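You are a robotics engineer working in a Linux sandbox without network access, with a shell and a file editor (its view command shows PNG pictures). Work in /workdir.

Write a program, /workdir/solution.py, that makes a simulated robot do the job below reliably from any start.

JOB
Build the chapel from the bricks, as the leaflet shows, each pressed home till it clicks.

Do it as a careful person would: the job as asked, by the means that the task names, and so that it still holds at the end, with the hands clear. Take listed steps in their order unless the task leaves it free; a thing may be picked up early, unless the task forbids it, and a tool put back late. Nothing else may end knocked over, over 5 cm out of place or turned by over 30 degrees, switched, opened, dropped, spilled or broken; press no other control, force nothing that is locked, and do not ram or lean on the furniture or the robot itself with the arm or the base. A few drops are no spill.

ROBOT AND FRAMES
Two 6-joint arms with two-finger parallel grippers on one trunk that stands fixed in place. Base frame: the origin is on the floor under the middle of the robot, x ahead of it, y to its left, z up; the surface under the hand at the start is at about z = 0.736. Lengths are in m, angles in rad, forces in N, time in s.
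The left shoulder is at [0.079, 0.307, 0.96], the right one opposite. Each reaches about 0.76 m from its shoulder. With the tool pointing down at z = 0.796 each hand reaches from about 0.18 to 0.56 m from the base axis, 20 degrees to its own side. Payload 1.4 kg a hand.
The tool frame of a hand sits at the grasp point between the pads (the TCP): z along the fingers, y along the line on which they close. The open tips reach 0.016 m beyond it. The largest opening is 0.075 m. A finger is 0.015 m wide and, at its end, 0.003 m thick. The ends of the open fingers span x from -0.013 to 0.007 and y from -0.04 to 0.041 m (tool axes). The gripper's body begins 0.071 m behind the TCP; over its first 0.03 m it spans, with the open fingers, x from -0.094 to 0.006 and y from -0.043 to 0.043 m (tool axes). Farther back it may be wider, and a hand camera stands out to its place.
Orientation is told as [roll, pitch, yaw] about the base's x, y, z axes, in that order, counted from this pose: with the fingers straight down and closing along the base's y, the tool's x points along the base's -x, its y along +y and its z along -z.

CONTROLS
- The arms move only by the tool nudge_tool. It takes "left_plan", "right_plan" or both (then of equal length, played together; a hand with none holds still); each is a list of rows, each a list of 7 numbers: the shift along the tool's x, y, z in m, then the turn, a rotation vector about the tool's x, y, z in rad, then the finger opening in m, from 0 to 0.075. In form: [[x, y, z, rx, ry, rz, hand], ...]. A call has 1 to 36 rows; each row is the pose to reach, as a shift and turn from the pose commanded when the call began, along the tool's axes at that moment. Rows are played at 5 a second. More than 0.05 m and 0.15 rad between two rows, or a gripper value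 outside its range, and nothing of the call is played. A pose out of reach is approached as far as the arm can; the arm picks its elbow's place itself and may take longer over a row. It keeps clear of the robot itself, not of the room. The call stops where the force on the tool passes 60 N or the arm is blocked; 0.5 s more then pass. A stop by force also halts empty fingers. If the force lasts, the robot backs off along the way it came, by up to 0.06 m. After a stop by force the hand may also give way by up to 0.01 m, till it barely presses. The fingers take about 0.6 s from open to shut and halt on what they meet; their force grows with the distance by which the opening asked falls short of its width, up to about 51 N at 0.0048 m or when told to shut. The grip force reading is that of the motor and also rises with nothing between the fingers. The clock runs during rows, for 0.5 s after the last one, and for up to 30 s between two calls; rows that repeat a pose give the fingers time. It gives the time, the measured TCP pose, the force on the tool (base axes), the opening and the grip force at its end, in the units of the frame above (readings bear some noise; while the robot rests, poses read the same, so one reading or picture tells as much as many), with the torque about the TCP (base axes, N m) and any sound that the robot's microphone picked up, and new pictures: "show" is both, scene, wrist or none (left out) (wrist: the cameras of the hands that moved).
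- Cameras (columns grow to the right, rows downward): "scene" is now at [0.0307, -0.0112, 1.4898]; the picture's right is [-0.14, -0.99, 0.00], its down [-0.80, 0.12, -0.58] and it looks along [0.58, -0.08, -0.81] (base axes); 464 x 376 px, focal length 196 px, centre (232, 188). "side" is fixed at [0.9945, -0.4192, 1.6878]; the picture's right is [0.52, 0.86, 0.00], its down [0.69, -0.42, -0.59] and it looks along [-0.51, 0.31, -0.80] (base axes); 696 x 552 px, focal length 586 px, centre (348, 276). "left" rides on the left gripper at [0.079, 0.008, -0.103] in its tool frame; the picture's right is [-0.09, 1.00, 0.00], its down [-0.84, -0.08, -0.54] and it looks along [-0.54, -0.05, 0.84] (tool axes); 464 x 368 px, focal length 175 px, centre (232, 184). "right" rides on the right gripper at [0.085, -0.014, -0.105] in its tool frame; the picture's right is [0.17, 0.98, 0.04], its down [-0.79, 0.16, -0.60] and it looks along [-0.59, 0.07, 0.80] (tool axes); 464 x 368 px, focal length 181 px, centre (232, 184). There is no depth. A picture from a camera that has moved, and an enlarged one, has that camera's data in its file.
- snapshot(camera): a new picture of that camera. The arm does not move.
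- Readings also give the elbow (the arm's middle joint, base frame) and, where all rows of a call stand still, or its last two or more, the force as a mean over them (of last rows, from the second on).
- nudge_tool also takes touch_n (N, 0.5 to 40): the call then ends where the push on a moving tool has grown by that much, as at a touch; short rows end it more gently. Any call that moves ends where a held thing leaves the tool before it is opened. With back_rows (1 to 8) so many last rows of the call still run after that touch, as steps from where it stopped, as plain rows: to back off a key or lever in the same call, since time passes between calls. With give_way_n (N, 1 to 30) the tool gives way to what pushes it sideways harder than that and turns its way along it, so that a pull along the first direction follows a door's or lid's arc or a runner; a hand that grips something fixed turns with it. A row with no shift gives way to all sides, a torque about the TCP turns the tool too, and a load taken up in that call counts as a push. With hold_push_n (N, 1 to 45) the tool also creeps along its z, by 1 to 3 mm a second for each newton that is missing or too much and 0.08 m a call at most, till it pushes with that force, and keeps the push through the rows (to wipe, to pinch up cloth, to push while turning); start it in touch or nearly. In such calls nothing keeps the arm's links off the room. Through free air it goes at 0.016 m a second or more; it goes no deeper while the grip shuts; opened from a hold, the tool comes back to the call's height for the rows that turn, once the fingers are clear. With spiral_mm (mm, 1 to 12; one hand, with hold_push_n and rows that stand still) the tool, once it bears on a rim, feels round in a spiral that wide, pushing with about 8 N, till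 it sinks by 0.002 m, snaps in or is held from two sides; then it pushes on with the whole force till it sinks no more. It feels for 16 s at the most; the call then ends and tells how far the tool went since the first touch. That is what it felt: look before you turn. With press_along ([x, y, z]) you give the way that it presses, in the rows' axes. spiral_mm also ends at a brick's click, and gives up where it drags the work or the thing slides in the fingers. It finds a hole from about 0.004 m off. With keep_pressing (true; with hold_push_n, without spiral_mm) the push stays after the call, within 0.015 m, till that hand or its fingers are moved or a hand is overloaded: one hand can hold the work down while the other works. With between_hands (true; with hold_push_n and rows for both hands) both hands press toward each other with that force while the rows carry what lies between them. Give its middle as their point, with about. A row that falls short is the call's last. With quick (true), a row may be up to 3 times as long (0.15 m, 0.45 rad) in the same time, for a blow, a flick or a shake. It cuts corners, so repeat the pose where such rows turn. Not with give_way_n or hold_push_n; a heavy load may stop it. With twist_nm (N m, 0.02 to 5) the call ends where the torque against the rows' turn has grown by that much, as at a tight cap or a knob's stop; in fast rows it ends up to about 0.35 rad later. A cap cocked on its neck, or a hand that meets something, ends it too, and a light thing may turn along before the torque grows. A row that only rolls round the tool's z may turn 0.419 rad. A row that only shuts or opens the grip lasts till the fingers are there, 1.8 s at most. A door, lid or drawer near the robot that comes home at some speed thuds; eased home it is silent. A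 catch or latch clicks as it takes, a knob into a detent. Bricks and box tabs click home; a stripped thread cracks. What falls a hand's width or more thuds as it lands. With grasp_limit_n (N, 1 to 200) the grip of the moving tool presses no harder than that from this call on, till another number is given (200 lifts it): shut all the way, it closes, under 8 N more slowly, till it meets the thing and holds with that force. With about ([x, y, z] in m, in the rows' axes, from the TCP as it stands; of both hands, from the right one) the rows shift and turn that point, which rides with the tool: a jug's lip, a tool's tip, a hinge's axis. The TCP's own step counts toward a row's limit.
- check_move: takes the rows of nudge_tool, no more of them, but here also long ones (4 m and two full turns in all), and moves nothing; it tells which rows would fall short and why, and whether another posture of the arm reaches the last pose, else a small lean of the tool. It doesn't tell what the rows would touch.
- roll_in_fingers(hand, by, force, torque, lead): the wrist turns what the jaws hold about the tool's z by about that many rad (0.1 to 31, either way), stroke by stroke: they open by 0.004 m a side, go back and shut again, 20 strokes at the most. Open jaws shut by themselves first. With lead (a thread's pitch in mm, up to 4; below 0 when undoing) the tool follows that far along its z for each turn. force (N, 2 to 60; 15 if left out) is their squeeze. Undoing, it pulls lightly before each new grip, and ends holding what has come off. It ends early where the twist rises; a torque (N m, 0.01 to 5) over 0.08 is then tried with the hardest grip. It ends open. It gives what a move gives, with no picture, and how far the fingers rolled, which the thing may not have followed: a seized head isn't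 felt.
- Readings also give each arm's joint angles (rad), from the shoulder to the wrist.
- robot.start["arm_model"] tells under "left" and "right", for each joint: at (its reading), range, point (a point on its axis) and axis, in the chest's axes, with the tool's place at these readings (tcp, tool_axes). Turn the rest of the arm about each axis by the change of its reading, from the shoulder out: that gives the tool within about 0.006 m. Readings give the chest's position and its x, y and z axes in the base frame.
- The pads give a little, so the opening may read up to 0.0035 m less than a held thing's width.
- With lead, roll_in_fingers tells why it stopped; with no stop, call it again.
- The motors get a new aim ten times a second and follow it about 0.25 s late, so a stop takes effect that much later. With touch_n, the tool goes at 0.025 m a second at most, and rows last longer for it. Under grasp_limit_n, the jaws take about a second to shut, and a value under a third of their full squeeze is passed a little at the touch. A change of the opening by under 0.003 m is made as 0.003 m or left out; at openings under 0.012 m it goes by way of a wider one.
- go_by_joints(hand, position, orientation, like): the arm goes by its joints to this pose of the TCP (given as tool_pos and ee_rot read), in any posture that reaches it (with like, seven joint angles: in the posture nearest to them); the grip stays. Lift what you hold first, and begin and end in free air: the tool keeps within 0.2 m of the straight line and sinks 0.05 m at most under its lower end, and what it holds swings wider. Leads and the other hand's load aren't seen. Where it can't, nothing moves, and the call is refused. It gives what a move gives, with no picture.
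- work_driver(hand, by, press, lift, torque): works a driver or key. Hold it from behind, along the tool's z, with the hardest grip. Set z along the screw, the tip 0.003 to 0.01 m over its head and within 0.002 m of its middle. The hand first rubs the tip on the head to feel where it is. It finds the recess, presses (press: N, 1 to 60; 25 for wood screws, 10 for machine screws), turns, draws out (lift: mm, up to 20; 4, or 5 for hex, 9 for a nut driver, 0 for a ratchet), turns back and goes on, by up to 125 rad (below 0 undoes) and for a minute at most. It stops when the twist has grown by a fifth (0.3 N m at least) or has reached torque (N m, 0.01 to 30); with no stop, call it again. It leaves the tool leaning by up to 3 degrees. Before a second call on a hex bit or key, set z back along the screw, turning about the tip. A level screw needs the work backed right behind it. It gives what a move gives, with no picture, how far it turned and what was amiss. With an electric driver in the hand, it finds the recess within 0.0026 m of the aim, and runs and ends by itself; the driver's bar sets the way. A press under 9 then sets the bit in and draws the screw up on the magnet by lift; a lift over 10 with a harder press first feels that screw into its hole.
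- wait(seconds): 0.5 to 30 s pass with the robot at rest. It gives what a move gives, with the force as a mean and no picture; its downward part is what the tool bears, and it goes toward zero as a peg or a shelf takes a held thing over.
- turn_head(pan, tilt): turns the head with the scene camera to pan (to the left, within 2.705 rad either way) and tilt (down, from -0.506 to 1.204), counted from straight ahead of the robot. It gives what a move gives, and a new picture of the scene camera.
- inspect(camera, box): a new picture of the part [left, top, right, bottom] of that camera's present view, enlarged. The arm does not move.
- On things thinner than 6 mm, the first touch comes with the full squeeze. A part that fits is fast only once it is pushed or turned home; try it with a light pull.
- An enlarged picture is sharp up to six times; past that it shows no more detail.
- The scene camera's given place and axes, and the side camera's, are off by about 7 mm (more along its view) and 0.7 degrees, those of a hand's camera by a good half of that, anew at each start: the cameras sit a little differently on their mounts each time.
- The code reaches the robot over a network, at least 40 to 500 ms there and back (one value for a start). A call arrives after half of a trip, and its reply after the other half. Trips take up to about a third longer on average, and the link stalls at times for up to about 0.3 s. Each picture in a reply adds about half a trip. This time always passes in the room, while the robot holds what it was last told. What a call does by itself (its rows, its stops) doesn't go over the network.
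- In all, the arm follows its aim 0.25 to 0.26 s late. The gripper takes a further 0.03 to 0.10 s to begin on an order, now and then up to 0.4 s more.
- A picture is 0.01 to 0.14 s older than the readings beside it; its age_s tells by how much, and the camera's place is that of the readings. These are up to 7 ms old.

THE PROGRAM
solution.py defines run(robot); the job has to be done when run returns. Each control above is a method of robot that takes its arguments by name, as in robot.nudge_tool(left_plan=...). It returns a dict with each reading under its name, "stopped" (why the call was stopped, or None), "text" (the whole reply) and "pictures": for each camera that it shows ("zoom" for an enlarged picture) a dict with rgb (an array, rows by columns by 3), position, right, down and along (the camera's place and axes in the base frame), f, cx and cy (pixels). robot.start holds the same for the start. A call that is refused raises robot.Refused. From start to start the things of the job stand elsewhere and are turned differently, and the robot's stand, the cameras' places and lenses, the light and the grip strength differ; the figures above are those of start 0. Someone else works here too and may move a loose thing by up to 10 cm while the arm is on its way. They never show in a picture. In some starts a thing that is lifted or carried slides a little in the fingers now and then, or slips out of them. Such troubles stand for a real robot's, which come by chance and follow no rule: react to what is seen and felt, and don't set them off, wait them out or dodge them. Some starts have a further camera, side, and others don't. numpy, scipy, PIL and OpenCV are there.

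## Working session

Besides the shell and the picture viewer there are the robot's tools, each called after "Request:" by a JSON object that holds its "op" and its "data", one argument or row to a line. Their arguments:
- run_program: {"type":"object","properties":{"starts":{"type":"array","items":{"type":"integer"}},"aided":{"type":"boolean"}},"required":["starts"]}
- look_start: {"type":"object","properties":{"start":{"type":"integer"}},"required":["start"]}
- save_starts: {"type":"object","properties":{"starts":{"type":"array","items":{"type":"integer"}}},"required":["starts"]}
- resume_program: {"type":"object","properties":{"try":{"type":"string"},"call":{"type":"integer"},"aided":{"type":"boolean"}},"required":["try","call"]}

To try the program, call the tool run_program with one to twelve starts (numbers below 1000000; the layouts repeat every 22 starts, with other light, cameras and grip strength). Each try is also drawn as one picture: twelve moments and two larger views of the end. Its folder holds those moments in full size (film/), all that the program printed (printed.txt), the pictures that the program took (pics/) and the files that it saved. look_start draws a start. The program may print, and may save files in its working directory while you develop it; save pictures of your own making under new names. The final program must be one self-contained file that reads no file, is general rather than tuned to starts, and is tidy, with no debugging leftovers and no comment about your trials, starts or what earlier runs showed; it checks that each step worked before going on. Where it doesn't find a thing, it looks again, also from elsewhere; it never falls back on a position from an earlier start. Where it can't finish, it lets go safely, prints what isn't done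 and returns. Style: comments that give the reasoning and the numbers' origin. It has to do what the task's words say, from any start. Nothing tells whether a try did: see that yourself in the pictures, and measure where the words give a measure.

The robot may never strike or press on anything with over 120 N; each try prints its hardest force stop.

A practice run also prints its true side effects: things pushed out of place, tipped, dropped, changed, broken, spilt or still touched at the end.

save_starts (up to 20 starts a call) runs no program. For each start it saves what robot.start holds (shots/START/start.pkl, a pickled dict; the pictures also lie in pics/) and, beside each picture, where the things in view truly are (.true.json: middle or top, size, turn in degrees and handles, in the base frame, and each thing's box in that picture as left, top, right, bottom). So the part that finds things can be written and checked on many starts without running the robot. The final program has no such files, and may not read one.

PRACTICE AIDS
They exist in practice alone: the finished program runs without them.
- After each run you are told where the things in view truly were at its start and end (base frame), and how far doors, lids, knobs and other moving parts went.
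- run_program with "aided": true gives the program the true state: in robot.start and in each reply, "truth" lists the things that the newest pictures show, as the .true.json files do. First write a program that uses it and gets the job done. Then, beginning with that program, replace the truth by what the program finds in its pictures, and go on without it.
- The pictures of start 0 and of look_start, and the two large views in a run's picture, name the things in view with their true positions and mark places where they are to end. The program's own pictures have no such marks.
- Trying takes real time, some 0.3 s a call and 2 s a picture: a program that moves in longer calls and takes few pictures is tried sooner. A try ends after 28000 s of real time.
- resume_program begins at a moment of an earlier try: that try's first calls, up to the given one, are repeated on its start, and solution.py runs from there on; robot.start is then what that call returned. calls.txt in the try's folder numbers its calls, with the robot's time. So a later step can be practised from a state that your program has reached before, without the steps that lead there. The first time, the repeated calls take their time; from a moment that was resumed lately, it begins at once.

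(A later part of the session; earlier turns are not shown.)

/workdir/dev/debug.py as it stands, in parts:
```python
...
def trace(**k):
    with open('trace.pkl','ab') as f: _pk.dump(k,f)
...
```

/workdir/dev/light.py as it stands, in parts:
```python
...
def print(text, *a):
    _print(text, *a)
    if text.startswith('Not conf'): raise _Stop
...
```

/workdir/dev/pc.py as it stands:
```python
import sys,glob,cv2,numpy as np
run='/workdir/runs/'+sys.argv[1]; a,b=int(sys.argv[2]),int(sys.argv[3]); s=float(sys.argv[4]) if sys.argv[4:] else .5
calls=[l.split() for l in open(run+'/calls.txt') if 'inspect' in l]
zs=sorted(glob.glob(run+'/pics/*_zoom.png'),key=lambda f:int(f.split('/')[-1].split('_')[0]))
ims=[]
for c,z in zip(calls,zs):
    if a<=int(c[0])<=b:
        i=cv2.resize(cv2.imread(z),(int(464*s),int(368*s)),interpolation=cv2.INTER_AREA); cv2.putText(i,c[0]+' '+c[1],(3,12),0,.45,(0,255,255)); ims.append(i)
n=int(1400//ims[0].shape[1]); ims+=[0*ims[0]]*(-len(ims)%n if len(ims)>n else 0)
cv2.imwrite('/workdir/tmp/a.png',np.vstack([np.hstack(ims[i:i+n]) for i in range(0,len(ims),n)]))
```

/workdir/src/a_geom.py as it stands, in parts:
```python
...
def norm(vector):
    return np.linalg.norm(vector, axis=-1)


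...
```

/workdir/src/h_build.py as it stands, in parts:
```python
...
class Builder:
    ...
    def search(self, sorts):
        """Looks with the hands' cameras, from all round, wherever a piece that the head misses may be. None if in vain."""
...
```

Request:
{"op": "run_program", "data": {
  "starts": [113,114,115,116,117,118]
}}

```text
start 113: the program ran to its end; ended at 1490 s after 837 calls; force stops 1, the hardest at 296 N; side effects: none; picture: runs/071_start113/film.png
truly, at the start (base frame, m): green base plate middle [0.504, -0.147, 0.737], turned 100.0 degrees; beige two-by-two building tile middle [0.352, -0.275, 0.735], turned 59.0 degrees; brown two-by-two brick middle [0.285, 0.169, 0.744], turned 37.0 degrees; grey two-by-three brick middle [0.593, -0.059, 0.744], turned 62.0 degrees; grey two-by-three brick middle [0.434, 0.135, 0.744], turned -106.0 degrees; blue two-by-three brick middle [0.709, 0.135, 0.744], turned -179.0 degrees; brown two-by-two brick middle [0.448, 0.405, 0.744], turned -31.0 degrees; purple two-by-three brick middle [0.432, -0.329, 0.744], turned -154.0 degrees; white two-by-four brick middle [0.571, -0.457, 0.744], turned -67.0 degrees; white two-by-four brick middle [0.602, 0.208, 0.744], turned -74.0 degrees; red two-by-three sloped brick middle [0.376, -0.065, 0.744], turned -166.0 degrees; white two-by-two brick middle [0.467, 0.082, 0.744], turned 117.0 degrees; red two-by-three sloped brick middle [0.319, -0.148, 0.744], turned 38.0 degrees; light blue two-by-two brick middle [0.493, -0.461, 0.744], turned -175.0 degrees; red two-by-two building plate middle [0.606, -0.166, 0.737], turned -85.0 degrees; yellow one-by-two brick middle [0.711, 0.224, 0.744], turned 90.0 degrees
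truly, at the end (base frame, m): green base plate middle [0.471, -0.185, 0.755], turned 18.0 degrees; beige two-by-two building tile middle [0.466, -0.169, 0.755], turned 107.0 degrees; brown two-by-two brick middle [0.474, -0.196, 0.772], turned -73.0 degrees; grey two-by-three brick middle [0.464, -0.194, 0.79], turned 18.0 degrees; grey two-by-three brick middle [0.512, -0.184, 0.774], turned -162.0 degrees; blue two-by-three brick middle [0.351, 0.369, 0.744], turned -126.0 degrees; brown two-by-two brick middle [0.448, 0.405, 0.744], turned -31.0 degrees; purple two-by-three brick middle [0.432, -0.329, 0.744], turned -154.0 degrees; white two-by-four brick middle [0.571, -0.457, 0.744], turned -67.0 degrees; white two-by-four brick middle [0.387, 0.249, 0.744], turned -9.0 degrees; red two-by-three sloped brick middle [0.489, -0.183, 0.744], turned 120.0 degrees; white two-by-two brick middle [0.467, 0.082, 0.744], turned 117.0 degrees; red two-by-three sloped brick middle [0.319, -0.148, 0.744], turned 38.0 degrees; light blue two-by-two brick middle [0.493, -0.461, 0.744], turned -175.0 degrees; red two-by-two building plate middle [0.55, -0.219, 0.737], turned -79.0 degrees; yellow one-by-two brick middle [0.455, 0.206, 0.744], turned 77.0 degrees
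Looking again: the grey 2x3 brick is not where it was seen
Looking again: the right hand does not settle on the brown 2x2 brick
Looking again: something lies where the grey 2x3 brick was to be set down
Looking again: the base plate is not in sight
Looking again: the base plate is not in sight
Looking again: the base plate is not in sight
Looking again: the base plate is not in sight
Looking again: the base plate is not in sight
Looking again: the base plate is not in sight
Looking again: the base plate is not in sight
Looking again: the base plate is not in sight
Looking again: the base plate is not in sight
Looking again: the base plate is not in sight
Looking again: the base plate is not in sight
Looking again: the base plate is not in sight
Looking again: the base plate is not in sight
Looking again: the base plate is not in sight
Looking again: the base plate is not in sight
Looking again: the base plate is not in sight
Looking again: the base plate is not in sight
Not done: grey 2x3 brick, brown 2x2 brick, blue 2x3 brick, purple 2x3 brick, white 2x4 brick, white 2x4 brick, white 2x2 brick, red 2x3 sloped brick, red 2x3 sloped brick, light blue 2x2 brick, red 2x2 plate, yellow 1x2 brick, yellow 1x2 brick, yellow 1x4 brick, yellow 1x2 brick

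start 114: the program ran to its end; ended at 1807 s after 1032 calls; force stops 0; side effects: none; picture: runs/071_start114/film.png
truly, at the start (base frame, m): green base plate middle [0.375, 0.171, 0.74], turned 162.0 degrees; beige two-by-two building tile middle [0.684, -0.258, 0.738], turned -47.0 degrees; brown two-by-two brick middle [0.656, -0.099, 0.746], turned -94.0 degrees; grey two-by-three brick middle [0.499, 0.221, 0.746], turned 122.0 degrees; grey two-by-three brick middle [0.587, 0.264, 0.746], turned 76.0 degrees; blue two-by-three brick middle [0.693, 0.511, 0.746], turned -81.0 degrees; brown two-by-two brick middle [0.58, 0.019, 0.746], turned -48.0 degrees; purple two-by-three brick middle [0.685, 0.408, 0.746], turned 63.0 degrees; white two-by-four brick middle [0.515, 0.102, 0.746], turned -150.0 degrees; white two-by-four brick middle [0.513, -0.099, 0.746], turned 118.0 degrees; red two-by-three sloped brick middle [0.623, 0.185, 0.746], turned -11.0 degrees; white two-by-two brick middle [0.418, 0.269, 0.746], turned -155.0 degrees; red two-by-three sloped brick middle [0.237, -0.105, 0.746], turned 40.0 degrees; light blue two-by-two brick middle [0.503, 0.003, 0.746], turned 79.0 degrees; red two-by-two building plate middle [0.577, 0.138, 0.74], turned 88.0 degrees; yellow one-by-two brick middle [0.412, -0.065, 0.746], turned -106.0 degrees
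truly, at the end (base frame, m): green base plate middle [0.356, 0.0, 0.74], turned 76.0 degrees; beige two-by-two building tile middle [0.341, 0.004, 0.744], turned -14.0 degrees; brown two-by-two brick middle [0.371, -0.004, 0.772], turned -15.0 degrees; grey two-by-three brick middle [0.382, 0.035, 0.753], turned 76.0 degrees; grey two-by-three brick middle [0.362, -0.043, 0.753], turned -104.0 degrees; blue two-by-three brick middle [0.382, 0.035, 0.772], turned 76.0 degrees; brown two-by-two brick middle [0.372, -0.004, 0.753], turned -105.0 degrees; purple two-by-three brick middle [0.362, -0.043, 0.772], turned -105.0 degrees; white two-by-four brick middle [0.363, -0.035, 0.791], turned 76.0 degrees; white two-by-four brick middle [0.38, 0.027, 0.791], turned -105.0 degrees; red two-by-three sloped brick middle [0.362, -0.043, 0.81], turned -104.0 degrees; white two-by-two brick middle [0.371, -0.004, 0.81], turned 166.0 degrees; red two-by-three sloped brick middle [0.382, 0.035, 0.81], turned 75.0 degrees; light blue two-by-two brick middle [0.371, -0.004, 0.83], turned 75.0 degrees; red two-by-two building plate middle [0.371, -0.004, 0.842], turned 75.0 degrees; yellow one-by-two brick middle [0.364, -0.002, 0.855], turned 76.0 degrees
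The chapel is built.

start 115: the program ran to its end; ended at 1490 s after 950 calls; force stops 0; side effects: none; picture: runs/071_start115/film.png
truly, at the start (base frame, m): green base plate middle [0.462, -0.058, 0.753], turned 164.0 degrees; beige two-by-two building tile middle [0.455, 0.034, 0.751], turned -145.0 degrees; brown two-by-two brick middle [0.341, -0.004, 0.759], turned -136.0 degrees; grey two-by-three brick middle [0.536, 0.115, 0.759], turned 81.0 degrees; grey two-by-three brick middle [0.369, 0.111, 0.759], turned 58.0 degrees; blue two-by-three brick middle [0.44, 0.32, 0.759], turned -65.0 degrees; brown two-by-two brick middle [0.679, -0.088, 0.759], turned -72.0 degrees; purple two-by-three brick middle [0.585, -0.125, 0.759], turned -157.0 degrees; white two-by-four brick middle [0.49, -0.451, 0.759], turned 180.0 degrees; white two-by-four brick middle [0.343, 0.396, 0.759], turned -169.0 degrees; red two-by-three sloped brick middle [0.344, -0.175, 0.759], turned -10.0 degrees; white two-by-two brick middle [0.683, -0.196, 0.759], turned -74.0 degrees; red two-by-three sloped brick middle [0.492, 0.189, 0.759], turned -165.0 degrees; light blue two-by-two brick middle [0.539, -0.202, 0.759], turned -153.0 degrees; red two-by-two building plate middle [0.453, -0.214, 0.753], turned 48.0 degrees; yellow one-by-two brick middle [0.711, 0.412, 0.759], turned 48.0 degrees
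truly, at the end (base frame, m): green base plate middle [0.34, -0.017, 0.753], turned 90.0 degrees; beige two-by-two building tile middle [0.324, -0.017, 0.757], turned -90.0 degrees; brown two-by-two brick middle [0.356, -0.017, 0.785], turned -90.0 degrees; grey two-by-three brick middle [0.356, -0.057, 0.766], turned 90.0 degrees; grey two-by-three brick middle [0.356, 0.023, 0.766], turned 90.0 degrees; blue two-by-three brick middle [0.356, 0.023, 0.785], turned -90.0 degrees; brown two-by-two brick middle [0.356, -0.017, 0.766], turned 0.0 degrees; purple two-by-three brick middle [0.356, -0.057, 0.785], turned -90.0 degrees; white two-by-four brick middle [0.356, -0.049, 0.804], turned -90.0 degrees; white two-by-four brick middle [0.356, 0.015, 0.804], turned 90.0 degrees; red two-by-three sloped brick middle [0.356, 0.023, 0.823], turned 90.0 degrees; white two-by-two brick middle [0.356, -0.017, 0.823], turned 0.0 degrees; red two-by-three sloped brick middle [0.356, -0.057, 0.823], turned -90.0 degrees; light blue two-by-two brick middle [0.355, -0.017, 0.843], turned -90.0 degrees; red two-by-two building plate middle [0.355, -0.017, 0.855], turned 90.0 degrees; yellow one-by-two brick middle [0.347, -0.018, 0.926], turned -91.0 degrees
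Looking again: the yellow 1x4 brick is not where it was seen
The chapel is built.

start 116: the program ran to its end; ended at 1468 s after 940 calls; force stops 0; side effects: none; picture: runs/071_start116/film.png
truly, at the start (base frame, m): green base plate middle [0.322, -0.058, 0.748], turned -136.0 degrees; beige two-by-two building tile middle [0.594, -0.147, 0.746], turned -73.0 degrees; brown two-by-two brick middle [0.544, -0.005, 0.755], turned 7.0 degrees; grey two-by-three brick middle [0.457, 0.044, 0.755], turned -41.0 degrees; grey two-by-three brick middle [0.484, -0.115, 0.755], turned 1.0 degrees; blue two-by-three brick middle [0.618, 0.398, 0.755], turned -115.0 degrees; brown two-by-two brick middle [0.582, 0.103, 0.755], turned -117.0 degrees; purple two-by-three brick middle [0.656, -0.321, 0.755], turned 70.0 degrees; white two-by-four brick middle [0.343, 0.176, 0.755], turned -12.0 degrees; white two-by-four brick middle [0.455, -0.362, 0.755], turned 41.0 degrees; red two-by-three sloped brick middle [0.421, -0.164, 0.755], turned -37.0 degrees; white two-by-two brick middle [0.542, 0.286, 0.755], turned 90.0 degrees; red two-by-three sloped brick middle [0.215, 0.391, 0.755], turned 178.0 degrees; light blue two-by-two brick middle [0.499, -0.047, 0.755], turned 99.0 degrees; red two-by-two building plate middle [0.522, -0.19, 0.748], turned 71.0 degrees; yellow one-by-two brick middle [0.487, 0.197, 0.755], turned 66.0 degrees
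truly, at the end (base frame, m): green base plate middle [0.347, -0.002, 0.748], turned -90.0 degrees; beige two-by-two building tile middle [0.331, -0.002, 0.753], turned 0.0 degrees; brown two-by-two brick middle [0.363, -0.002, 0.761], turned -90.0 degrees; grey two-by-three brick middle [0.363, 0.038, 0.761], turned -90.0 degrees; grey two-by-three brick middle [0.362, -0.042, 0.761], turned 90.0 degrees; blue two-by-three brick middle [0.363, 0.038, 0.78], turned 90.0 degrees; brown two-by-two brick middle [0.363, -0.002, 0.78], turned 180.0 degrees; purple two-by-three brick middle [0.362, -0.042, 0.78], turned 90.0 degrees; white two-by-four brick middle [0.363, 0.03, 0.8], turned -90.0 degrees; white two-by-four brick middle [0.362, -0.034, 0.8], turned 90.0 degrees; red two-by-three sloped brick middle [0.363, 0.038, 0.819], turned 90.0 degrees; white two-by-two brick middle [0.363, -0.002, 0.819], turned 90.0 degrees; red two-by-three sloped brick middle [0.362, -0.042, 0.819], turned -90.0 degrees; light blue two-by-two brick middle [0.363, -0.002, 0.838], turned 89.0 degrees; red two-by-two building plate middle [0.363, -0.002, 0.851], turned 180.0 degrees; yellow one-by-two brick middle [0.355, -0.002, 0.883], turned -90.0 degrees
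The chapel is built.

start 117: the program ran to its end; ended at 1653 s after 966 calls; force stops 1, the hardest at 60 N; side effects: none; picture: runs/071_start117/film.png
truly, at the start (base frame, m): green base plate middle [0.498, 0.095, 0.754], turned 74.0 degrees; beige two-by-two building tile middle [0.607, 0.054, 0.752], turned 153.0 degrees; brown two-by-two brick middle [0.304, 0.082, 0.761], turned 84.0 degrees; grey two-by-three brick middle [0.283, -0.264, 0.761], turned -45.0 degrees; grey two-by-three brick middle [0.575, -0.072, 0.761], turned 58.0 degrees; blue two-by-three brick middle [0.574, -0.168, 0.761], turned 22.0 degrees; brown two-by-two brick middle [0.62, 0.343, 0.761], turned -22.0 degrees; purple two-by-three brick middle [0.25, 0.469, 0.761], turned 156.0 degrees; white two-by-four brick middle [0.368, 0.494, 0.761], turned -111.0 degrees; white two-by-four brick middle [0.707, 0.304, 0.761], turned -154.0 degrees; red two-by-three sloped brick middle [0.501, 0.249, 0.761], turned 59.0 degrees; white two-by-two brick middle [0.563, 0.418, 0.761], turned 45.0 degrees; red two-by-three sloped brick middle [0.582, -0.267, 0.761], turned 98.0 degrees; light blue two-by-two brick middle [0.467, -0.116, 0.761], turned 148.0 degrees; red two-by-two building plate middle [0.44, -0.053, 0.754], turned 55.0 degrees; yellow one-by-two brick middle [0.384, 0.164, 0.761], turned 113.0 degrees
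truly, at the end (base frame, m): green base plate middle [0.347, -0.031, 0.754], turned 89.0 degrees; beige two-by-two building tile middle [0.331, -0.031, 0.759], turned 89.0 degrees; brown two-by-two brick middle [0.363, -0.032, 0.767], turned 89.0 degrees; grey two-by-three brick middle [0.362, -0.072, 0.767], turned 89.0 degrees; grey two-by-three brick middle [0.363, 0.008, 0.767], turned 89.0 degrees; blue two-by-three brick middle [0.363, 0.008, 0.786], turned 89.0 degrees; brown two-by-two brick middle [0.363, -0.032, 0.787], turned -91.0 degrees; purple two-by-three brick middle [0.362, -0.072, 0.787], turned 89.0 degrees; white two-by-four brick middle [0.362, -0.064, 0.806], turned 89.0 degrees; white two-by-four brick middle [0.363, 0.0, 0.806], turned 89.0 degrees; red two-by-three sloped brick middle [0.363, 0.008, 0.825], turned 89.0 degrees; white two-by-two brick middle [0.363, -0.032, 0.825], turned -91.0 degrees; red two-by-three sloped brick middle [0.362, -0.072, 0.825], turned -91.0 degrees; light blue two-by-two brick middle [0.362, -0.032, 0.844], turned 89.0 degrees; red two-by-two building plate middle [0.362, -0.032, 0.857], turned -1.0 degrees; yellow one-by-two brick middle [0.354, -0.032, 0.889], turned 89.0 degrees
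The chapel is built.

start 118: the program ran to its end; ended at 1639 s after 1021 calls; force stops 0; side effects: none; picture: runs/071_start118/film.png
truly, at the start (base frame, m): green base plate middle [0.536, -0.143, 0.746], turned 99.0 degrees; beige two-by-two building tile middle [0.438, -0.557, 0.744], turned 35.0 degrees; brown two-by-two brick middle [0.526, -0.32, 0.753], turned -56.0 degrees; grey two-by-three brick middle [0.488, 0.279, 0.753], turned -113.0 degrees; grey two-by-three brick middle [0.781, 0.226, 0.753], turned -56.0 degrees; blue two-by-three brick middle [0.396, -0.48, 0.753], turned -67.0 degrees; brown two-by-two brick middle [0.272, -0.27, 0.753], turned 165.0 degrees; purple two-by-three brick middle [0.709, -0.443, 0.753], turned 27.0 degrees; white two-by-four brick middle [0.659, -0.19, 0.753], turned -166.0 degrees; white two-by-four brick middle [0.319, -0.049, 0.753], turned -171.0 degrees; red two-by-three sloped brick middle [0.623, -0.026, 0.753], turned -86.0 degrees; white two-by-two brick middle [0.471, 0.17, 0.753], turned -59.0 degrees; red two-by-three sloped brick middle [0.536, 0.32, 0.753], turned 155.0 degrees; light blue two-by-two brick middle [0.331, 0.011, 0.753], turned -168.0 degrees; red two-by-two building plate middle [0.646, -0.091, 0.746], turned -110.0 degrees; yellow one-by-two brick middle [0.591, -0.543, 0.753], turned 90.0 degrees
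truly, at the end (base frame, m): green base plate middle [0.365, 0.03, 0.746], turned 91.0 degrees; beige two-by-two building tile middle [0.349, 0.03, 0.751], turned -179.0 degrees; brown two-by-two brick middle [0.381, 0.031, 0.778], turned 2.0 degrees; grey two-by-three brick middle [0.38, 0.071, 0.759], turned 91.0 degrees; grey two-by-three brick middle [0.381, -0.009, 0.759], turned 91.0 degrees; blue two-by-three brick middle [0.38, 0.071, 0.778], turned 91.0 degrees; brown two-by-two brick middle [0.38, 0.031, 0.759], turned -178.0 degrees; purple two-by-three brick middle [0.381, -0.009, 0.778], turned 91.0 degrees; white two-by-four brick middle [0.381, -0.001, 0.798], turned -89.0 degrees; white two-by-four brick middle [0.38, 0.063, 0.797], turned 91.0 degrees; red two-by-three sloped brick middle [0.38, 0.071, 0.817], turned 91.0 degrees; white two-by-two brick middle [0.381, 0.031, 0.817], turned 1.0 degrees; red two-by-three sloped brick middle [0.382, -0.009, 0.817], turned -89.0 degrees; light blue two-by-two brick middle [0.381, 0.031, 0.836], turned -89.0 degrees; red two-by-two building plate middle [0.381, 0.031, 0.849], turned 1.0 degrees; yellow one-by-two brick middle [0.373, 0.031, 0.919], turned 92.0 degrees
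Looking again: the beige 2x2 tile slipped out of the right hand
The chapel is built.
```

```bash
cd /workdir; python3 - <<'E'
L=[l.split() for l in open('/workdir/runs/071_start113/calls.txt')]
k=[i for i,l in enumerate(L) if l[3]=='turn_head']
print([int(L[i][0]) for i in k])
a=k[-17]
print('; '.join('%s %.1f %s'%(L[i][0],float(L[i][1])-float(L[i-1][1]),' '.join(L[i][3:])) for i in range(a-60,a+2)))
E
```

```text
[3, 32, 63, 501, 645, 678, 687, 696, 705, 714, 723, 732, 741, 750, 759, 768, 777, 786, 795, 804, 813, 822]
618 2.1 nudge_tool; 619 1.5 nudge_tool; 620 1.8 nudge_tool; 621 0.4 inspect; 622 3.7 nudge_tool; 623 0.4 inspect; 624 3.7 nudge_tool; 625 0.3 inspect; 626 4.0 nudge_tool; 627 0.3 inspect; 628 4.0 nudge_tool; 629 0.3 inspect; 630 3.9 nudge_tool; 631 0.4 inspect; 632 3.9 nudge_tool; 633 0.4 inspect; 634 3.9 nudge_tool; 635 0.4 inspect; 636 3.9 nudge_tool; 637 0.4 inspect; 638 3.9 nudge_tool; 639 0.3 inspect; 640 4.0 nudge_tool; 641 0.4 inspect; 642 2.7 nudge_tool; 643 3.7 nudge_tool; 644 3.7 nudge_tool; 645 1.3 turn_head; 646 0.5 inspect; 647 0.5 inspect; 648 0.6 inspect; 649 0.7 inspect; 650 0.5 inspect; 651 0.5 inspect; 652 0.6 inspect; 653 0.5 inspect; 654 14.7 go_by_joints; 655 3.6 nudge_tool; 656 2.3 nudge_tool; 657 0.4 inspect; 658 10.6 inspect; 659 4.4 nudge_tool; 660 2.3 nudge_tool; 661 3.6 nudge_tool; 662 3.7 nudge_tool; 663 0.4 inspect; 664 3.6 nudge_tool; 665 0.4 inspect; 666 3.9 nudge_tool; 667 0.4 inspect; 668 2.0 nudge_tool; 669 1.8 nudge_tool; 670 2.0 nudge_tool; 671 0.5 inspect; 672 3.9 nudge_tool; 673 0.3 inspect; 674 0.6 inspect; 675 2.2 nudge_tool; 676 3.7 nudge_tool; 677 1.4 nudge_tool; 678 1.4 turn_head; 679 0.5 inspect
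```

View /workdir/runs/071_start113/film.png

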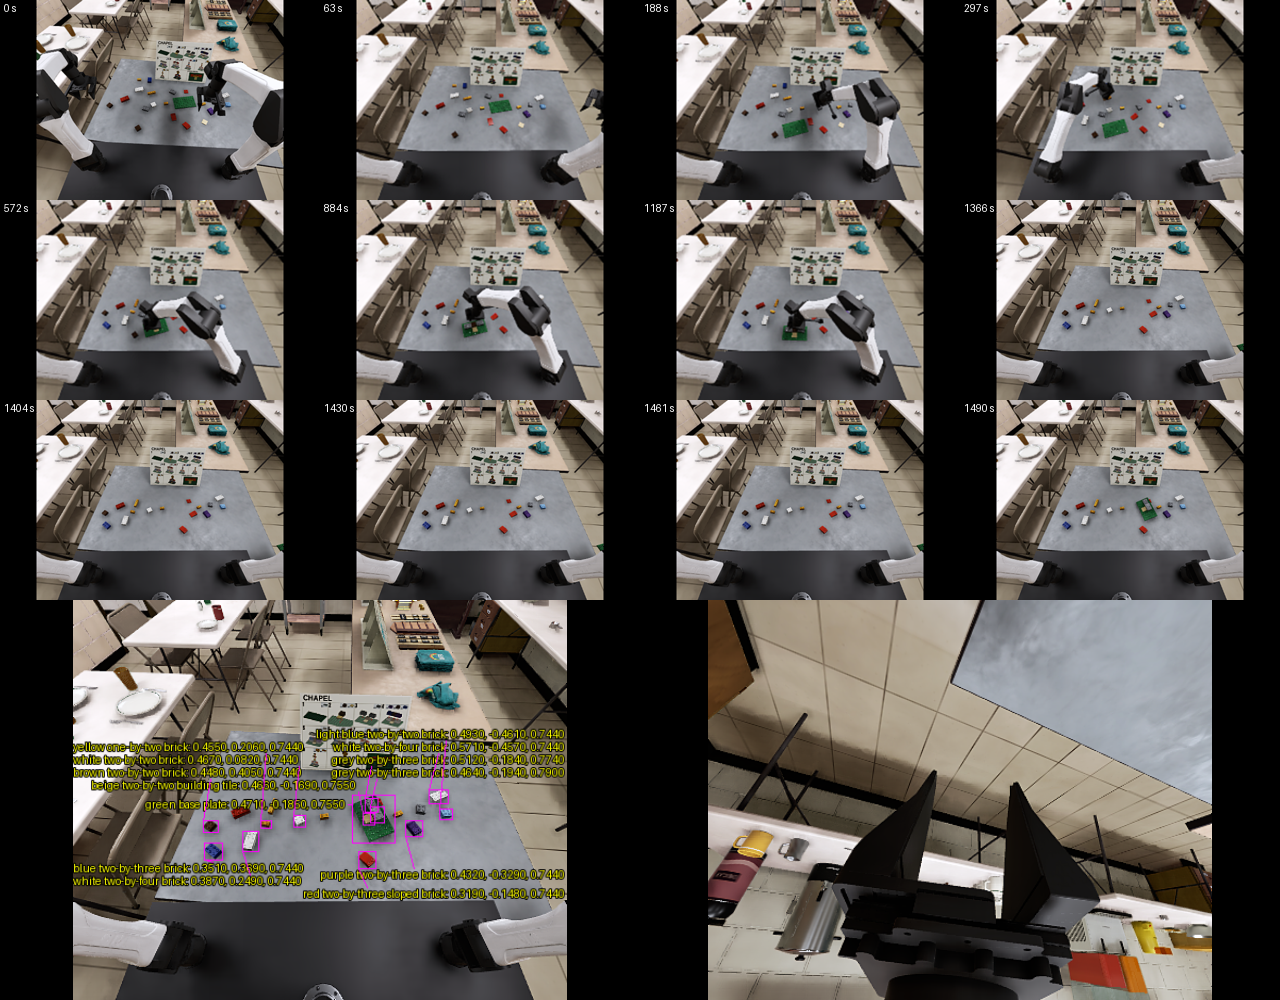

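```bash
cd /workdir && python3 dev/pc.py 071_start113 510 676 0.33
```

```text
(no output)
```

View /workdir/tmp/a.png

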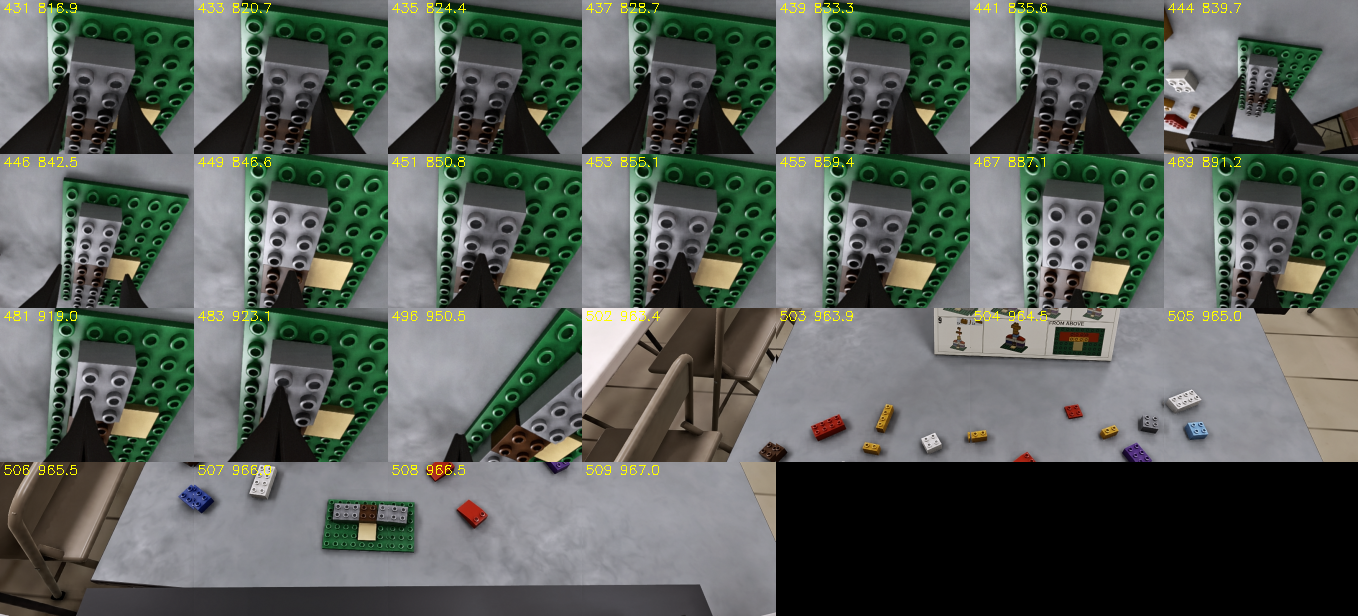

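```bash
cd /workdir; python3 - <<'E'
L=[l.split() for l in open('/workdir/runs/071_start113/calls.txt')]
print('; '.join('%s %.1f %s'%(L[i][0],float(L[i][1])-float(L[i-1][1]),L[i][3][:4]) for i in range(425,520)))
E
python3 dev/pc.py 071_start113 430 512 0.42
```

```text
426 2.0 nudg; 427 0.3 insp; 428 4.3 nudg; 429 0.4 insp; 430 3.3 nudg; 431 0.4 insp; 432 3.4 nudg; 433 0.4 insp; 434 3.3 nudg; 435 0.4 insp; 436 4.0 nudg; 437 0.3 insp; 438 4.2 nudg; 439 0.4 insp; 440 1.9 nudg; 441 0.4 insp; 442 2.0 nudg; 443 1.7 nudg; 444 0.4 insp; 445 2.4 nudg; 446 0.4 insp; 447 2.1 nudg; 448 1.7 nudg; 449 0.3 insp; 450 3.8 nudg; 451 0.4 insp; 452 3.9 nudg; 453 0.4 insp; 454 3.9 nudg; 455 0.4 insp; 456 2.1 nudg; 457 1.6 nudg; 458 3.1 nudg; 459 3.1 nudg; 460 3.2 nudg; 461 3.4 nudg; 462 4.0 nudg; 463 1.6 nudg; 464 2.1 nudg; 465 1.5 nudg; 466 1.6 nudg; 467 0.4 insp; 468 3.7 nudg; 469 0.4 insp; 470 2.2 nudg; 471 1.6 nudg; 472 3.1 nudg; 473 3.1 nudg; 474 3.1 nudg; 475 3.5 nudg; 476 3.9 nudg; 477 1.7 nudg; 478 2.1 nudg; 479 1.5 nudg; 480 1.6 nudg; 481 0.4 insp; 482 3.8 nudg; 483 0.3 insp; 484 2.2 nudg; 485 1.7 nudg; 486 3.1 nudg; 487 3.1 nudg; 488 3.0 nudg; 489 3.6 nudg; 490 2.0 nudg; 491 1.1 go_b; 492 1.1 nudg; 493 2.0 nudg; 494 1.5 nudg; 495 2.5 nudg; 496 0.5 insp; 497 2.3 nudg; 498 3.8 nudg; 499 3.4 nudg; 500 1.5 nudg; 501 1.4 turn; 502 0.5 insp; 503 0.5 insp; 504 0.6 insp; 505 0.5 insp; 506 0.5 insp; 507 0.5 insp; 508 0.5 insp; 509 0.5 insp; 510 15.3 nudg; 511 3.5 nudg; 512 3.7 nudg; 513 0.3 insp; 514 3.8 nudg; 515 0.4 insp; 516 2.1 nudg; 517 1.7 nudg; 518 3.1 nudg; 519 3.0 nudg; 520 3.1 nudg
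```

View /workdir/tmp/a.png

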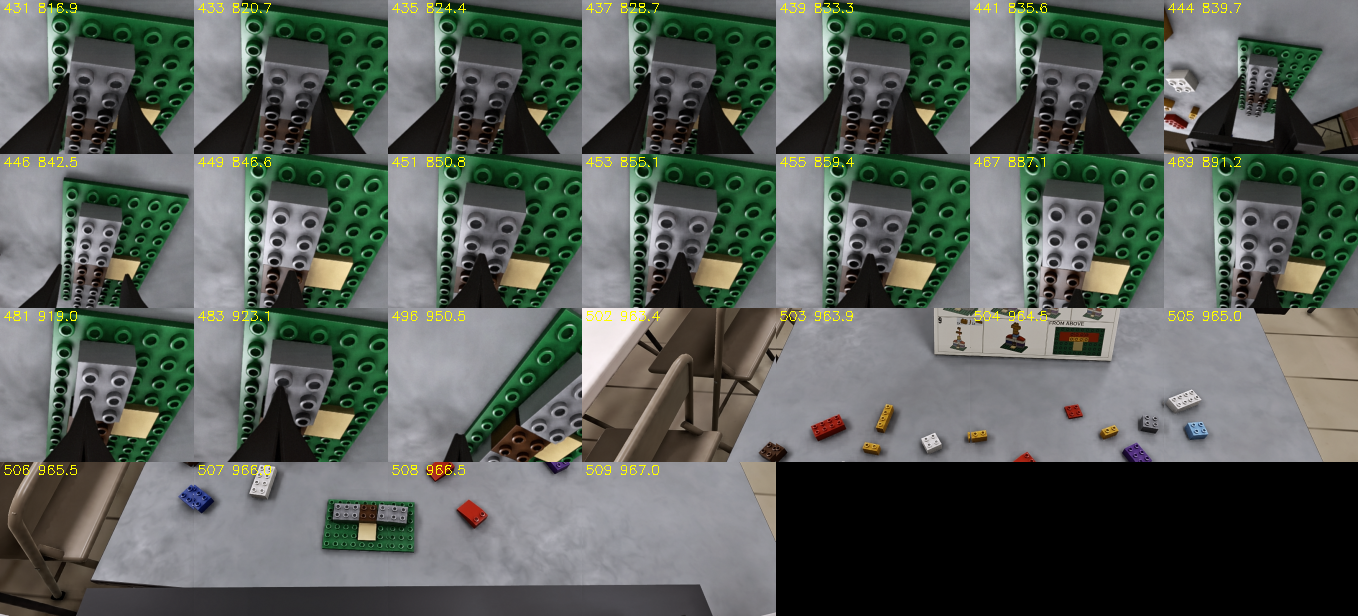

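```bash
cd /workdir && cat > dev/pick.py <<'E'
import sys,glob,cv2,numpy as np
run='/workdir/runs/'+sys.argv[1]; s=float(sys.argv[2]); want=[int(a) for a in sys.argv[3:]]
calls=[l.split() for l in open(run+'/calls.txt') if 'inspect' in l]
zs=sorted(glob.glob(run+'/pics/*_zoom.png'),key=lambda f:int(f.split('/')[-1].split('_')[0]))
ims=[]
for c,z in zip(calls,zs):
    if int(c[0]) in want:
        i=cv2.resize(cv2.imread(z),(int(464*s),int(368*s)),interpolation=cv2.INTER_AREA); cv2.putText(i,c[0]+' '+c[1],(3,12),0,.45,(0,255,255)); ims.append(i)
n=int(1400//ims[0].shape[1]); ims+=[0*ims[0]]*(-len(ims)%n if len(ims)>n else 0)
cv2.imwrite('/workdir/tmp/a.png',np.vstack([np.hstack(ims[i:i+n]) for i in range(0,len(ims),n)]))
E
python3 - <<'E'
L=[l.split() for l in open('/workdir/runs/071_start113/calls.txt')]
print('; '.join('%s %.1f %s'%(L[i][0],float(L[i][1])-float(L[i-1][1]),L[i][3][:4]) for i in list(range(385,428))+list(range(594,622))))
E
python3 dev/pick.py 071_start113 1 423 425 427 429 431 441 446 507 651
```

```text
386 0.3 insp; 387 2.0 nudg; 388 0.4 insp; 389 2.3 nudg; 390 0.4 insp; 391 1.9 nudg; 392 1.7 nudg; 393 0.4 insp; 394 2.6 nudg; 395 0.4 insp; 396 4.0 nudg; 397 3.1 nudg; 398 4.5 nudg; 399 1.6 nudg; 400 0.4 insp; 401 3.7 nudg; 402 0.3 insp; 403 2.1 nudg; 404 2.1 nudg; 405 2.0 nudg; 406 0.4 insp; 407 4.9 nudg; 408 0.3 insp; 409 0.5 insp; 410 4.3 nudg; 411 0.4 insp; 412 4.1 nudg; 413 0.4 insp; 414 3.3 nudg; 415 0.4 insp; 416 3.4 nudg; 417 0.3 insp; 418 3.4 nudg; 419 0.3 insp; 420 4.0 nudg; 421 0.3 insp; 422 4.2 nudg; 423 0.3 insp; 424 2.0 nudg; 425 0.3 insp; 426 2.0 nudg; 427 0.3 insp; 428 4.3 nudg; 595 0.4 insp; 596 2.1 nudg; 597 1.7 nudg; 598 3.1 nudg; 599 3.1 nudg; 600 3.2 nudg; 601 3.4 nudg; 602 3.7 nudg; 603 1.7 nudg; 604 2.0 nudg; 605 1.5 nudg; 606 1.9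 nudg; 607 0.4 insp; 608 3.7 nudg; 609 0.4 insp; 610 2.1 nudg; 611 1.7 nudg; 612 3.1 nudg; 613 3.1 nudg; 614 3.1 nudg; 615 3.6 nudg; 616 3.9 nudg; 617 1.6 nudg; 618 2.1 nudg; 619 1.5 nudg; 620 1.8 nudg; 621 0.4 insp; 622 3.7 nudg
```

View /workdir/tmp/a.png

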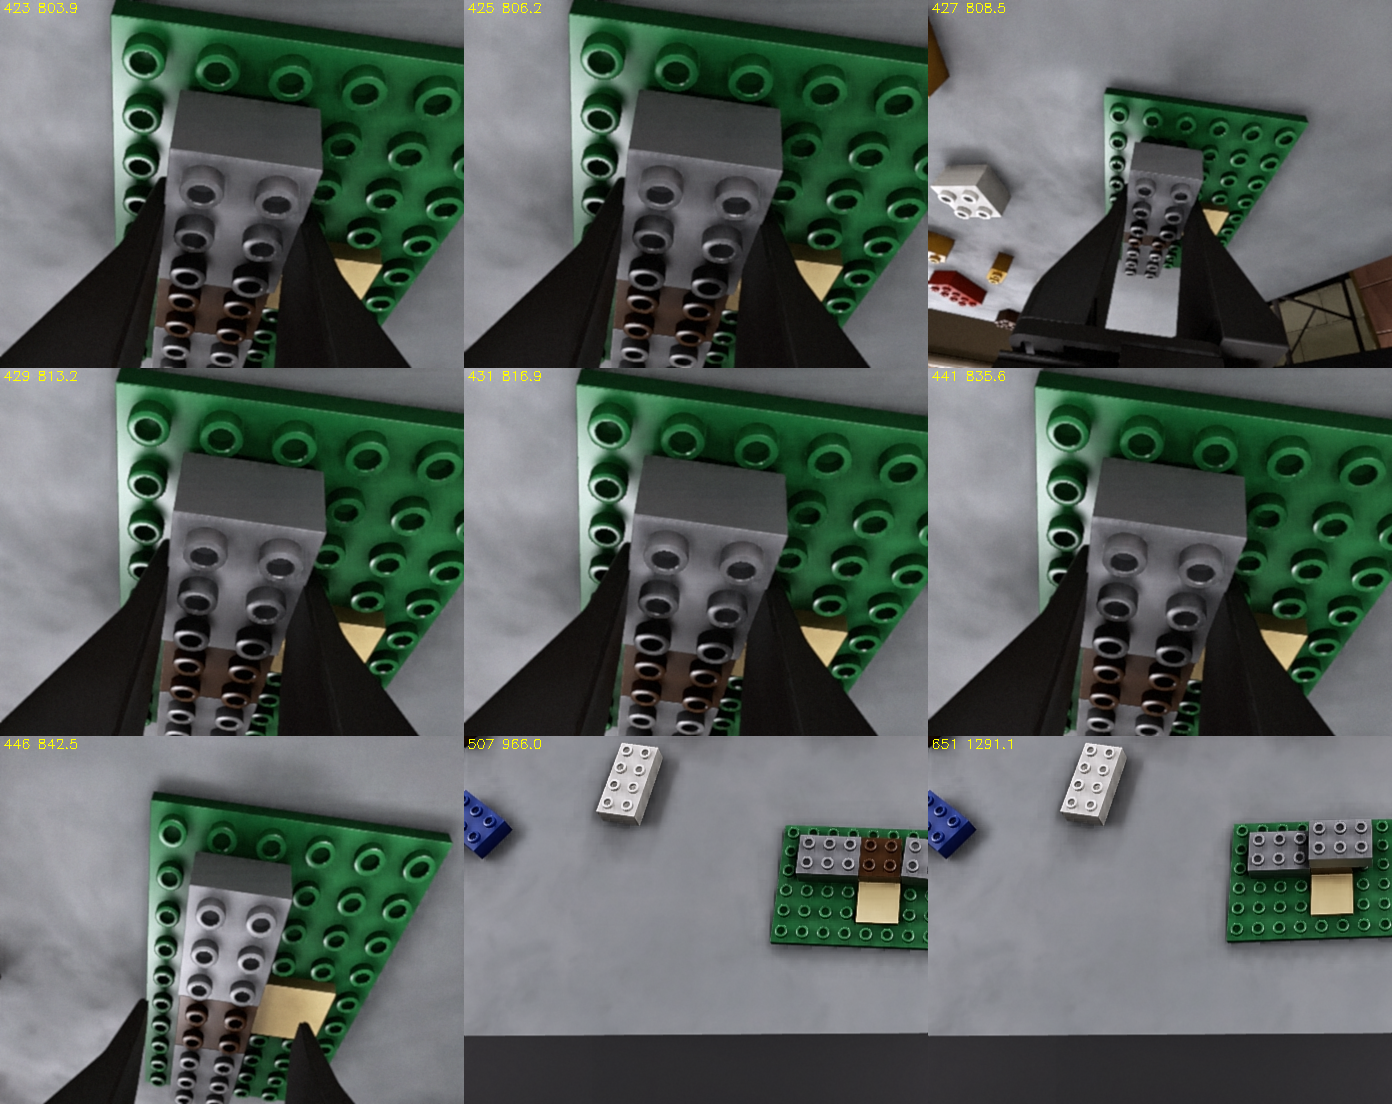

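```bash
cd /workdir && cat > dev/probe.py <<'E'
def run(robot):
    s = robot.start
    print('heard:', s.get('heard'), s['t'], s.get('stopped'), s['right_wrist_force'], s['left_wrist_force'])
E
cp dev/probe.py solution.py; python3 dev/pick.py 071_start113 0.74 409 411 413 415 417 419 595 607 609 621 623 625
```

```text
(no output)
```

View /workdir/tmp/a.png

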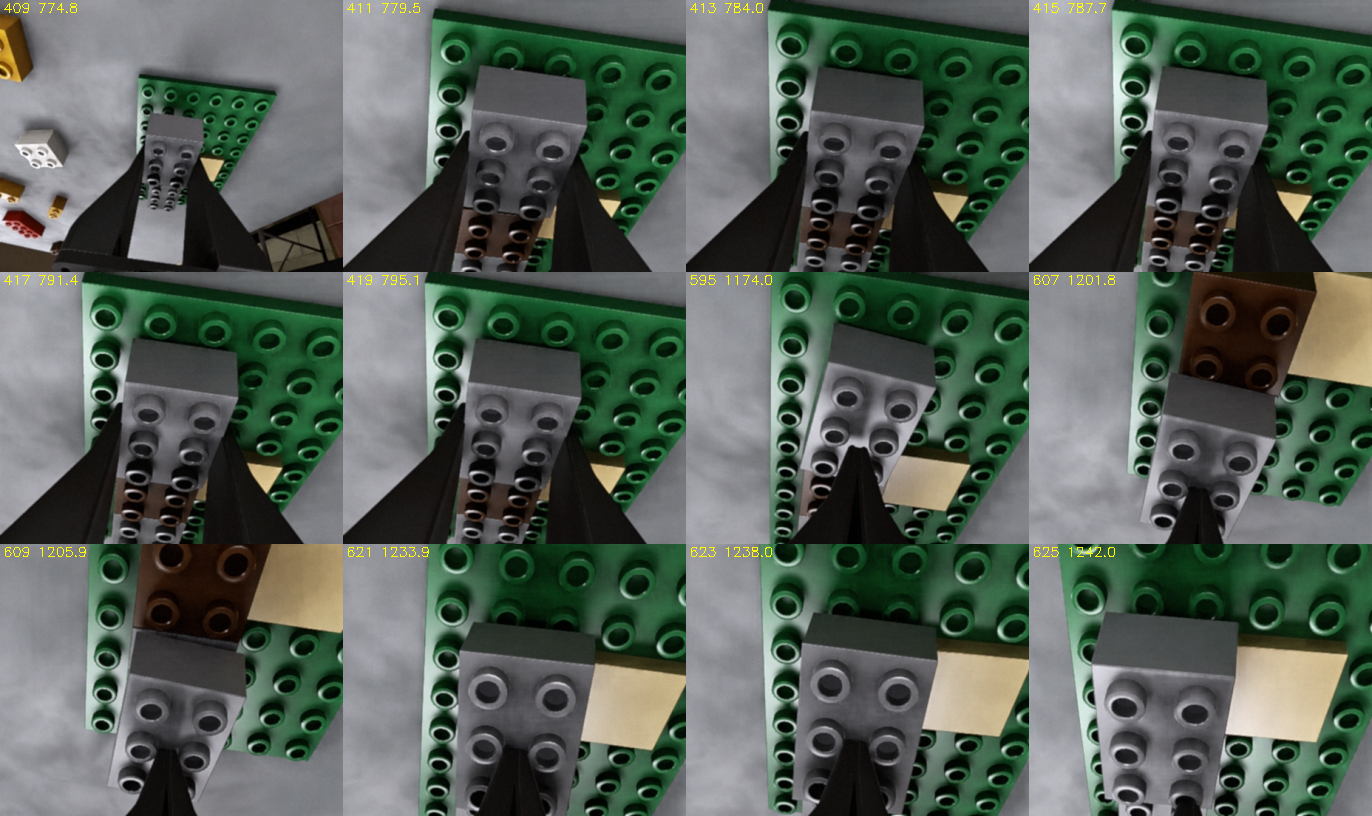

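Request:
{"op": "resume_program", "data": {
  "try": "071_start113",
  "call": 441
}}

```text
start 113: the program ran to its end; ended at 836 s after 0 calls; force stops 0; side effects: chapel is still touched; picture: runs/072_start113/film.png
truly, at the start (base frame, m): green base plate middle [0.504, -0.147, 0.737], turned 100.0 degrees; beige two-by-two building tile middle [0.352, -0.275, 0.735], turned 59.0 degrees; brown two-by-two brick middle [0.285, 0.169, 0.744], turned 37.0 degrees; grey two-by-three brick middle [0.593, -0.059, 0.744], turned 62.0 degrees; grey two-by-three brick middle [0.434, 0.135, 0.744], turned -106.0 degrees; blue two-by-three brick middle [0.709, 0.135, 0.744], turned -179.0 degrees; brown two-by-two brick middle [0.448, 0.405, 0.744], turned -31.0 degrees; purple two-by-three brick middle [0.432, -0.329, 0.744], turned -154.0 degrees; white two-by-four brick middle [0.571, -0.457, 0.744], turned -67.0 degrees; white two-by-four brick middle [0.602, 0.208, 0.744], turned -74.0 degrees; red two-by-three sloped brick middle [0.376, -0.065, 0.744], turned -166.0 degrees; white two-by-two brick middle [0.467, 0.082, 0.744], turned 117.0 degrees; red two-by-three sloped brick middle [0.319, -0.148, 0.744], turned 38.0 degrees; light blue two-by-two brick middle [0.493, -0.461, 0.744], turned -175.0 degrees; red two-by-two building plate middle [0.606, -0.166, 0.737], turned -85.0 degrees; yellow one-by-two brick middle [0.711, 0.224, 0.744], turned 90.0 degrees
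truly, at the end (base frame, m): green base plate middle [0.335, 0.044, 0.737], turned 105.0 degrees; beige two-by-two building tile middle [0.319, 0.04, 0.741], turned -165.0 degrees; brown two-by-two brick middle [0.35, 0.048, 0.75], turned 15.0 degrees; grey two-by-three brick middle [0.362, 0.006, 0.754], turned 104.0 degrees; grey two-by-three brick middle [0.34, 0.087, 0.75], turned -75.0 degrees; blue two-by-three brick middle [0.351, 0.369, 0.744], turned -126.0 degrees; brown two-by-two brick middle [0.448, 0.405, 0.744], turned -31.0 degrees; purple two-by-three brick middle [0.432, -0.329, 0.744], turned -154.0 degrees; white two-by-four brick middle [0.571, -0.457, 0.744], turned -67.0 degrees; white two-by-four brick middle [0.387, 0.249, 0.744], turned -9.0 degrees; red two-by-three sloped brick middle [0.414, -0.095, 0.744], turned 123.0 degrees; white two-by-two brick middle [0.467, 0.082, 0.744], turned 117.0 degrees; red two-by-three sloped brick middle [0.319, -0.148, 0.744], turned 38.0 degrees; light blue two-by-two brick middle [0.493, -0.461, 0.744], turned -175.0 degrees; red two-by-two building plate middle [0.55, -0.219, 0.737], turned -79.0 degrees; yellow one-by-two brick middle [0.455, 0.206, 0.744], turned 77.0 degrees
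heard: None 835.6 None [-0.6, 0.8, 6.3] [-0.6, -1.1, -2.2]
```

```bash
cd /workdir && python3 - <<'E'
import glob,re,collections,numpy as np
D=collections.defaultdict(list); S=[]
for f in sorted(glob.glob('/workdir/runs/05*/trace.txt')+glob.glob('/workdir/runs/04*/trace.txt')):
    L=open(f).read().split('\n'); p0=None; step=0
    for i,l in enumerate(L):
        m=re.search(r'BUILT (\d+)',l)
        if m: step=int(m[1])
        m=re.match(r'\[\d+\]\s+top (\d+) \[[^]]*\] \d+ \[([^]]*)\]',l)
        if m:
            F=int(m[1]); p=np.array([float(x) for x in m[2].split()])
            if F==15: p0=p; prev=p
            elif p0 is not None:
                D[F].append(np.linalg.norm(p-prev))
                t=[x for x in L[i-3:i] if 'TEXT' in x and ('stop' in x.lower() or 'block' in x)]
                if np.linalg.norm(p-prev)>3 or t and 'TEXT' in L[i-1]+L[i-2]: S.append((f.split('/')[-2][9:],step+1,F,p0.round(0).tolist(),(p-prev).round(0).tolist(),t[0][25:85] if t else ''))
                prev=p
for F in sorted(D): print(F,len(D[F]),np.percentile(D[F],[50,90,98,100]).round(1))
for s in S[:25]: print(*s)
E
grep -n "def press_points" -A10 src/*.py; grep -n "press_on_top\|press_points" src/*.py
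```

```text
25 295 [0.3 1.  1.4 2.3]
36 290 [0.4 0.9 1.4 2.2]
46 286 [0.4 1.1 1.7 2.2]
54 284 [0.4 1.1 2.2 4.4]
78 4 25 [2.0, -2.0, 21.0] [0.0, 1.0, 1.0]  stopped in row 10 (left hand): the force on the tool passed
78 8 54 [4.0, -2.0, 18.0] [-0.0, 1.0, 0.0]  stopped in row 9 (right hand): the arm was blocked (hand on
78 16 54 [-7.0, 1.0, 14.0] [0.0, -1.0, -0.0]  stopped in row 8 (right hand): the arm was blocked (hand on
82 14 54 [-6.0, -2.0, 15.0] [1.0, -1.0, -3.0]  stopped in row 10 (right hand): the arm was blocked (hand o
82 18 36 [2.0, -1.0, 20.0] [-1.0, -0.0, 1.0]  stopped in row 6 (right hand): the force on the tool passed
98 1 46 [1.0, -8.0, 21.0] [-0.0, 0.0, 1.0]  stopped in row 8 (right hand): the force on the tool passed
98 1 36 [1.0, 6.0, 20.0] [-0.0, 1.0, 1.0]  stopped in row 4 (right hand): the force on the tool passed
98 1 25 [0.0, -11.0, 20.0] [-0.0, 1.0, 2.0]  stopped in row 5 (right hand): the force on the tool passed
98 1 25 [1.0, 6.0, 20.0] [0.0, 1.0, 1.0]  stopped in row 5 (right hand): the force on the tool passed
103 9 54 [23.0, 4.0, 22.0] [-1.0, -1.0, -2.0]  stopped in row 9 (left hand): the arm was blocked (hand on 
103 11 54 [-5.0, 1.0, 14.0] [0.0, -1.0, -2.0]  stopped in row 9 (right hand): the arm was blocked (hand on
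103 11 54 [-17.0, -9.0, 9.0] [2.0, -1.0, -4.0]  stopped in row 10 (right hand): the arm was blocked (hand o
103 11 54 [17.0, 8.0, 22.0] [0.0, 1.0, 1.0]  stopped in row 10 (right hand): the arm was blocked (hand o
103 11 54 [-13.0, 6.0, 11.0] [1.0, -1.0, -2.0]  stopped in row 8 (right hand): the arm was blocked (hand on
103 11 54 [-2.0, 0.0, 15.0] [1.0, -1.0, -2.0]  stopped in row 10 (right hand): the arm was blocked (hand o
103 17 36 [-0.0, -1.0, 20.0] [0.0, 0.0, 2.0]  stopped in row 6 (left hand): the force on the tool passed 
103 17 46 [-0.0, -2.0, 20.0] [1.0, -0.0, 1.0]  stopped in row 5 (left hand): the force on the tool passed 
105 9 54 [24.0, 4.0, 24.0] [-0.0, -0.0, 0.0]  stopped in row 11 (left hand): the arm was blocked (hand on
src/e_room.py:132:def press_points(shape):
src/e_room.py-133-    """Where to press on a piece, which does not click while a side stands a hair proud: middle, corner studs, middle."""
src/e_room.py-134-    # On a narrow brick only the two inner studs are sure to have something beneath them.
src/e_room.py-135-    x, y = (PITCH / 2, 0.001) if shape.narrow else shape.half - PITCH / 2
src/e_room.py-136-    middle = -0.006 * shape.sloped, 0   # there the fingers clear a sloped brick's studs; they do not slip on its slope
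src/e_room.py-137-    profile = (-shape.half[0], shape.half[0] - PITCH), (SLOPE_LIP, BRICK) if shape.sloped else (shape.top, shape.top)
src/e_room.py-138-    return [(u, v, np.interp(u, *profile, right=shape.top))
src/e_room.py-139-            for u, v in (middle, (-x, -y), (x, y), (-x, y), (x, -y), middle)]
src/e_room.py-140-
src/e_room.py-141-
src/e_room.py-142-def toward_end(shape, grasp, end):
src/e_room.py:132:def press_points(shape):
src/f_hand.py:264:    def press_on_top(self, piece, grasp):
src/h_build.py:194:            for turn, point in enumerate(press_points(shape)[:1 if age else None]):
src/h_build.py:200:                    self.only(hand).press_on_top(piece, grasp)
```

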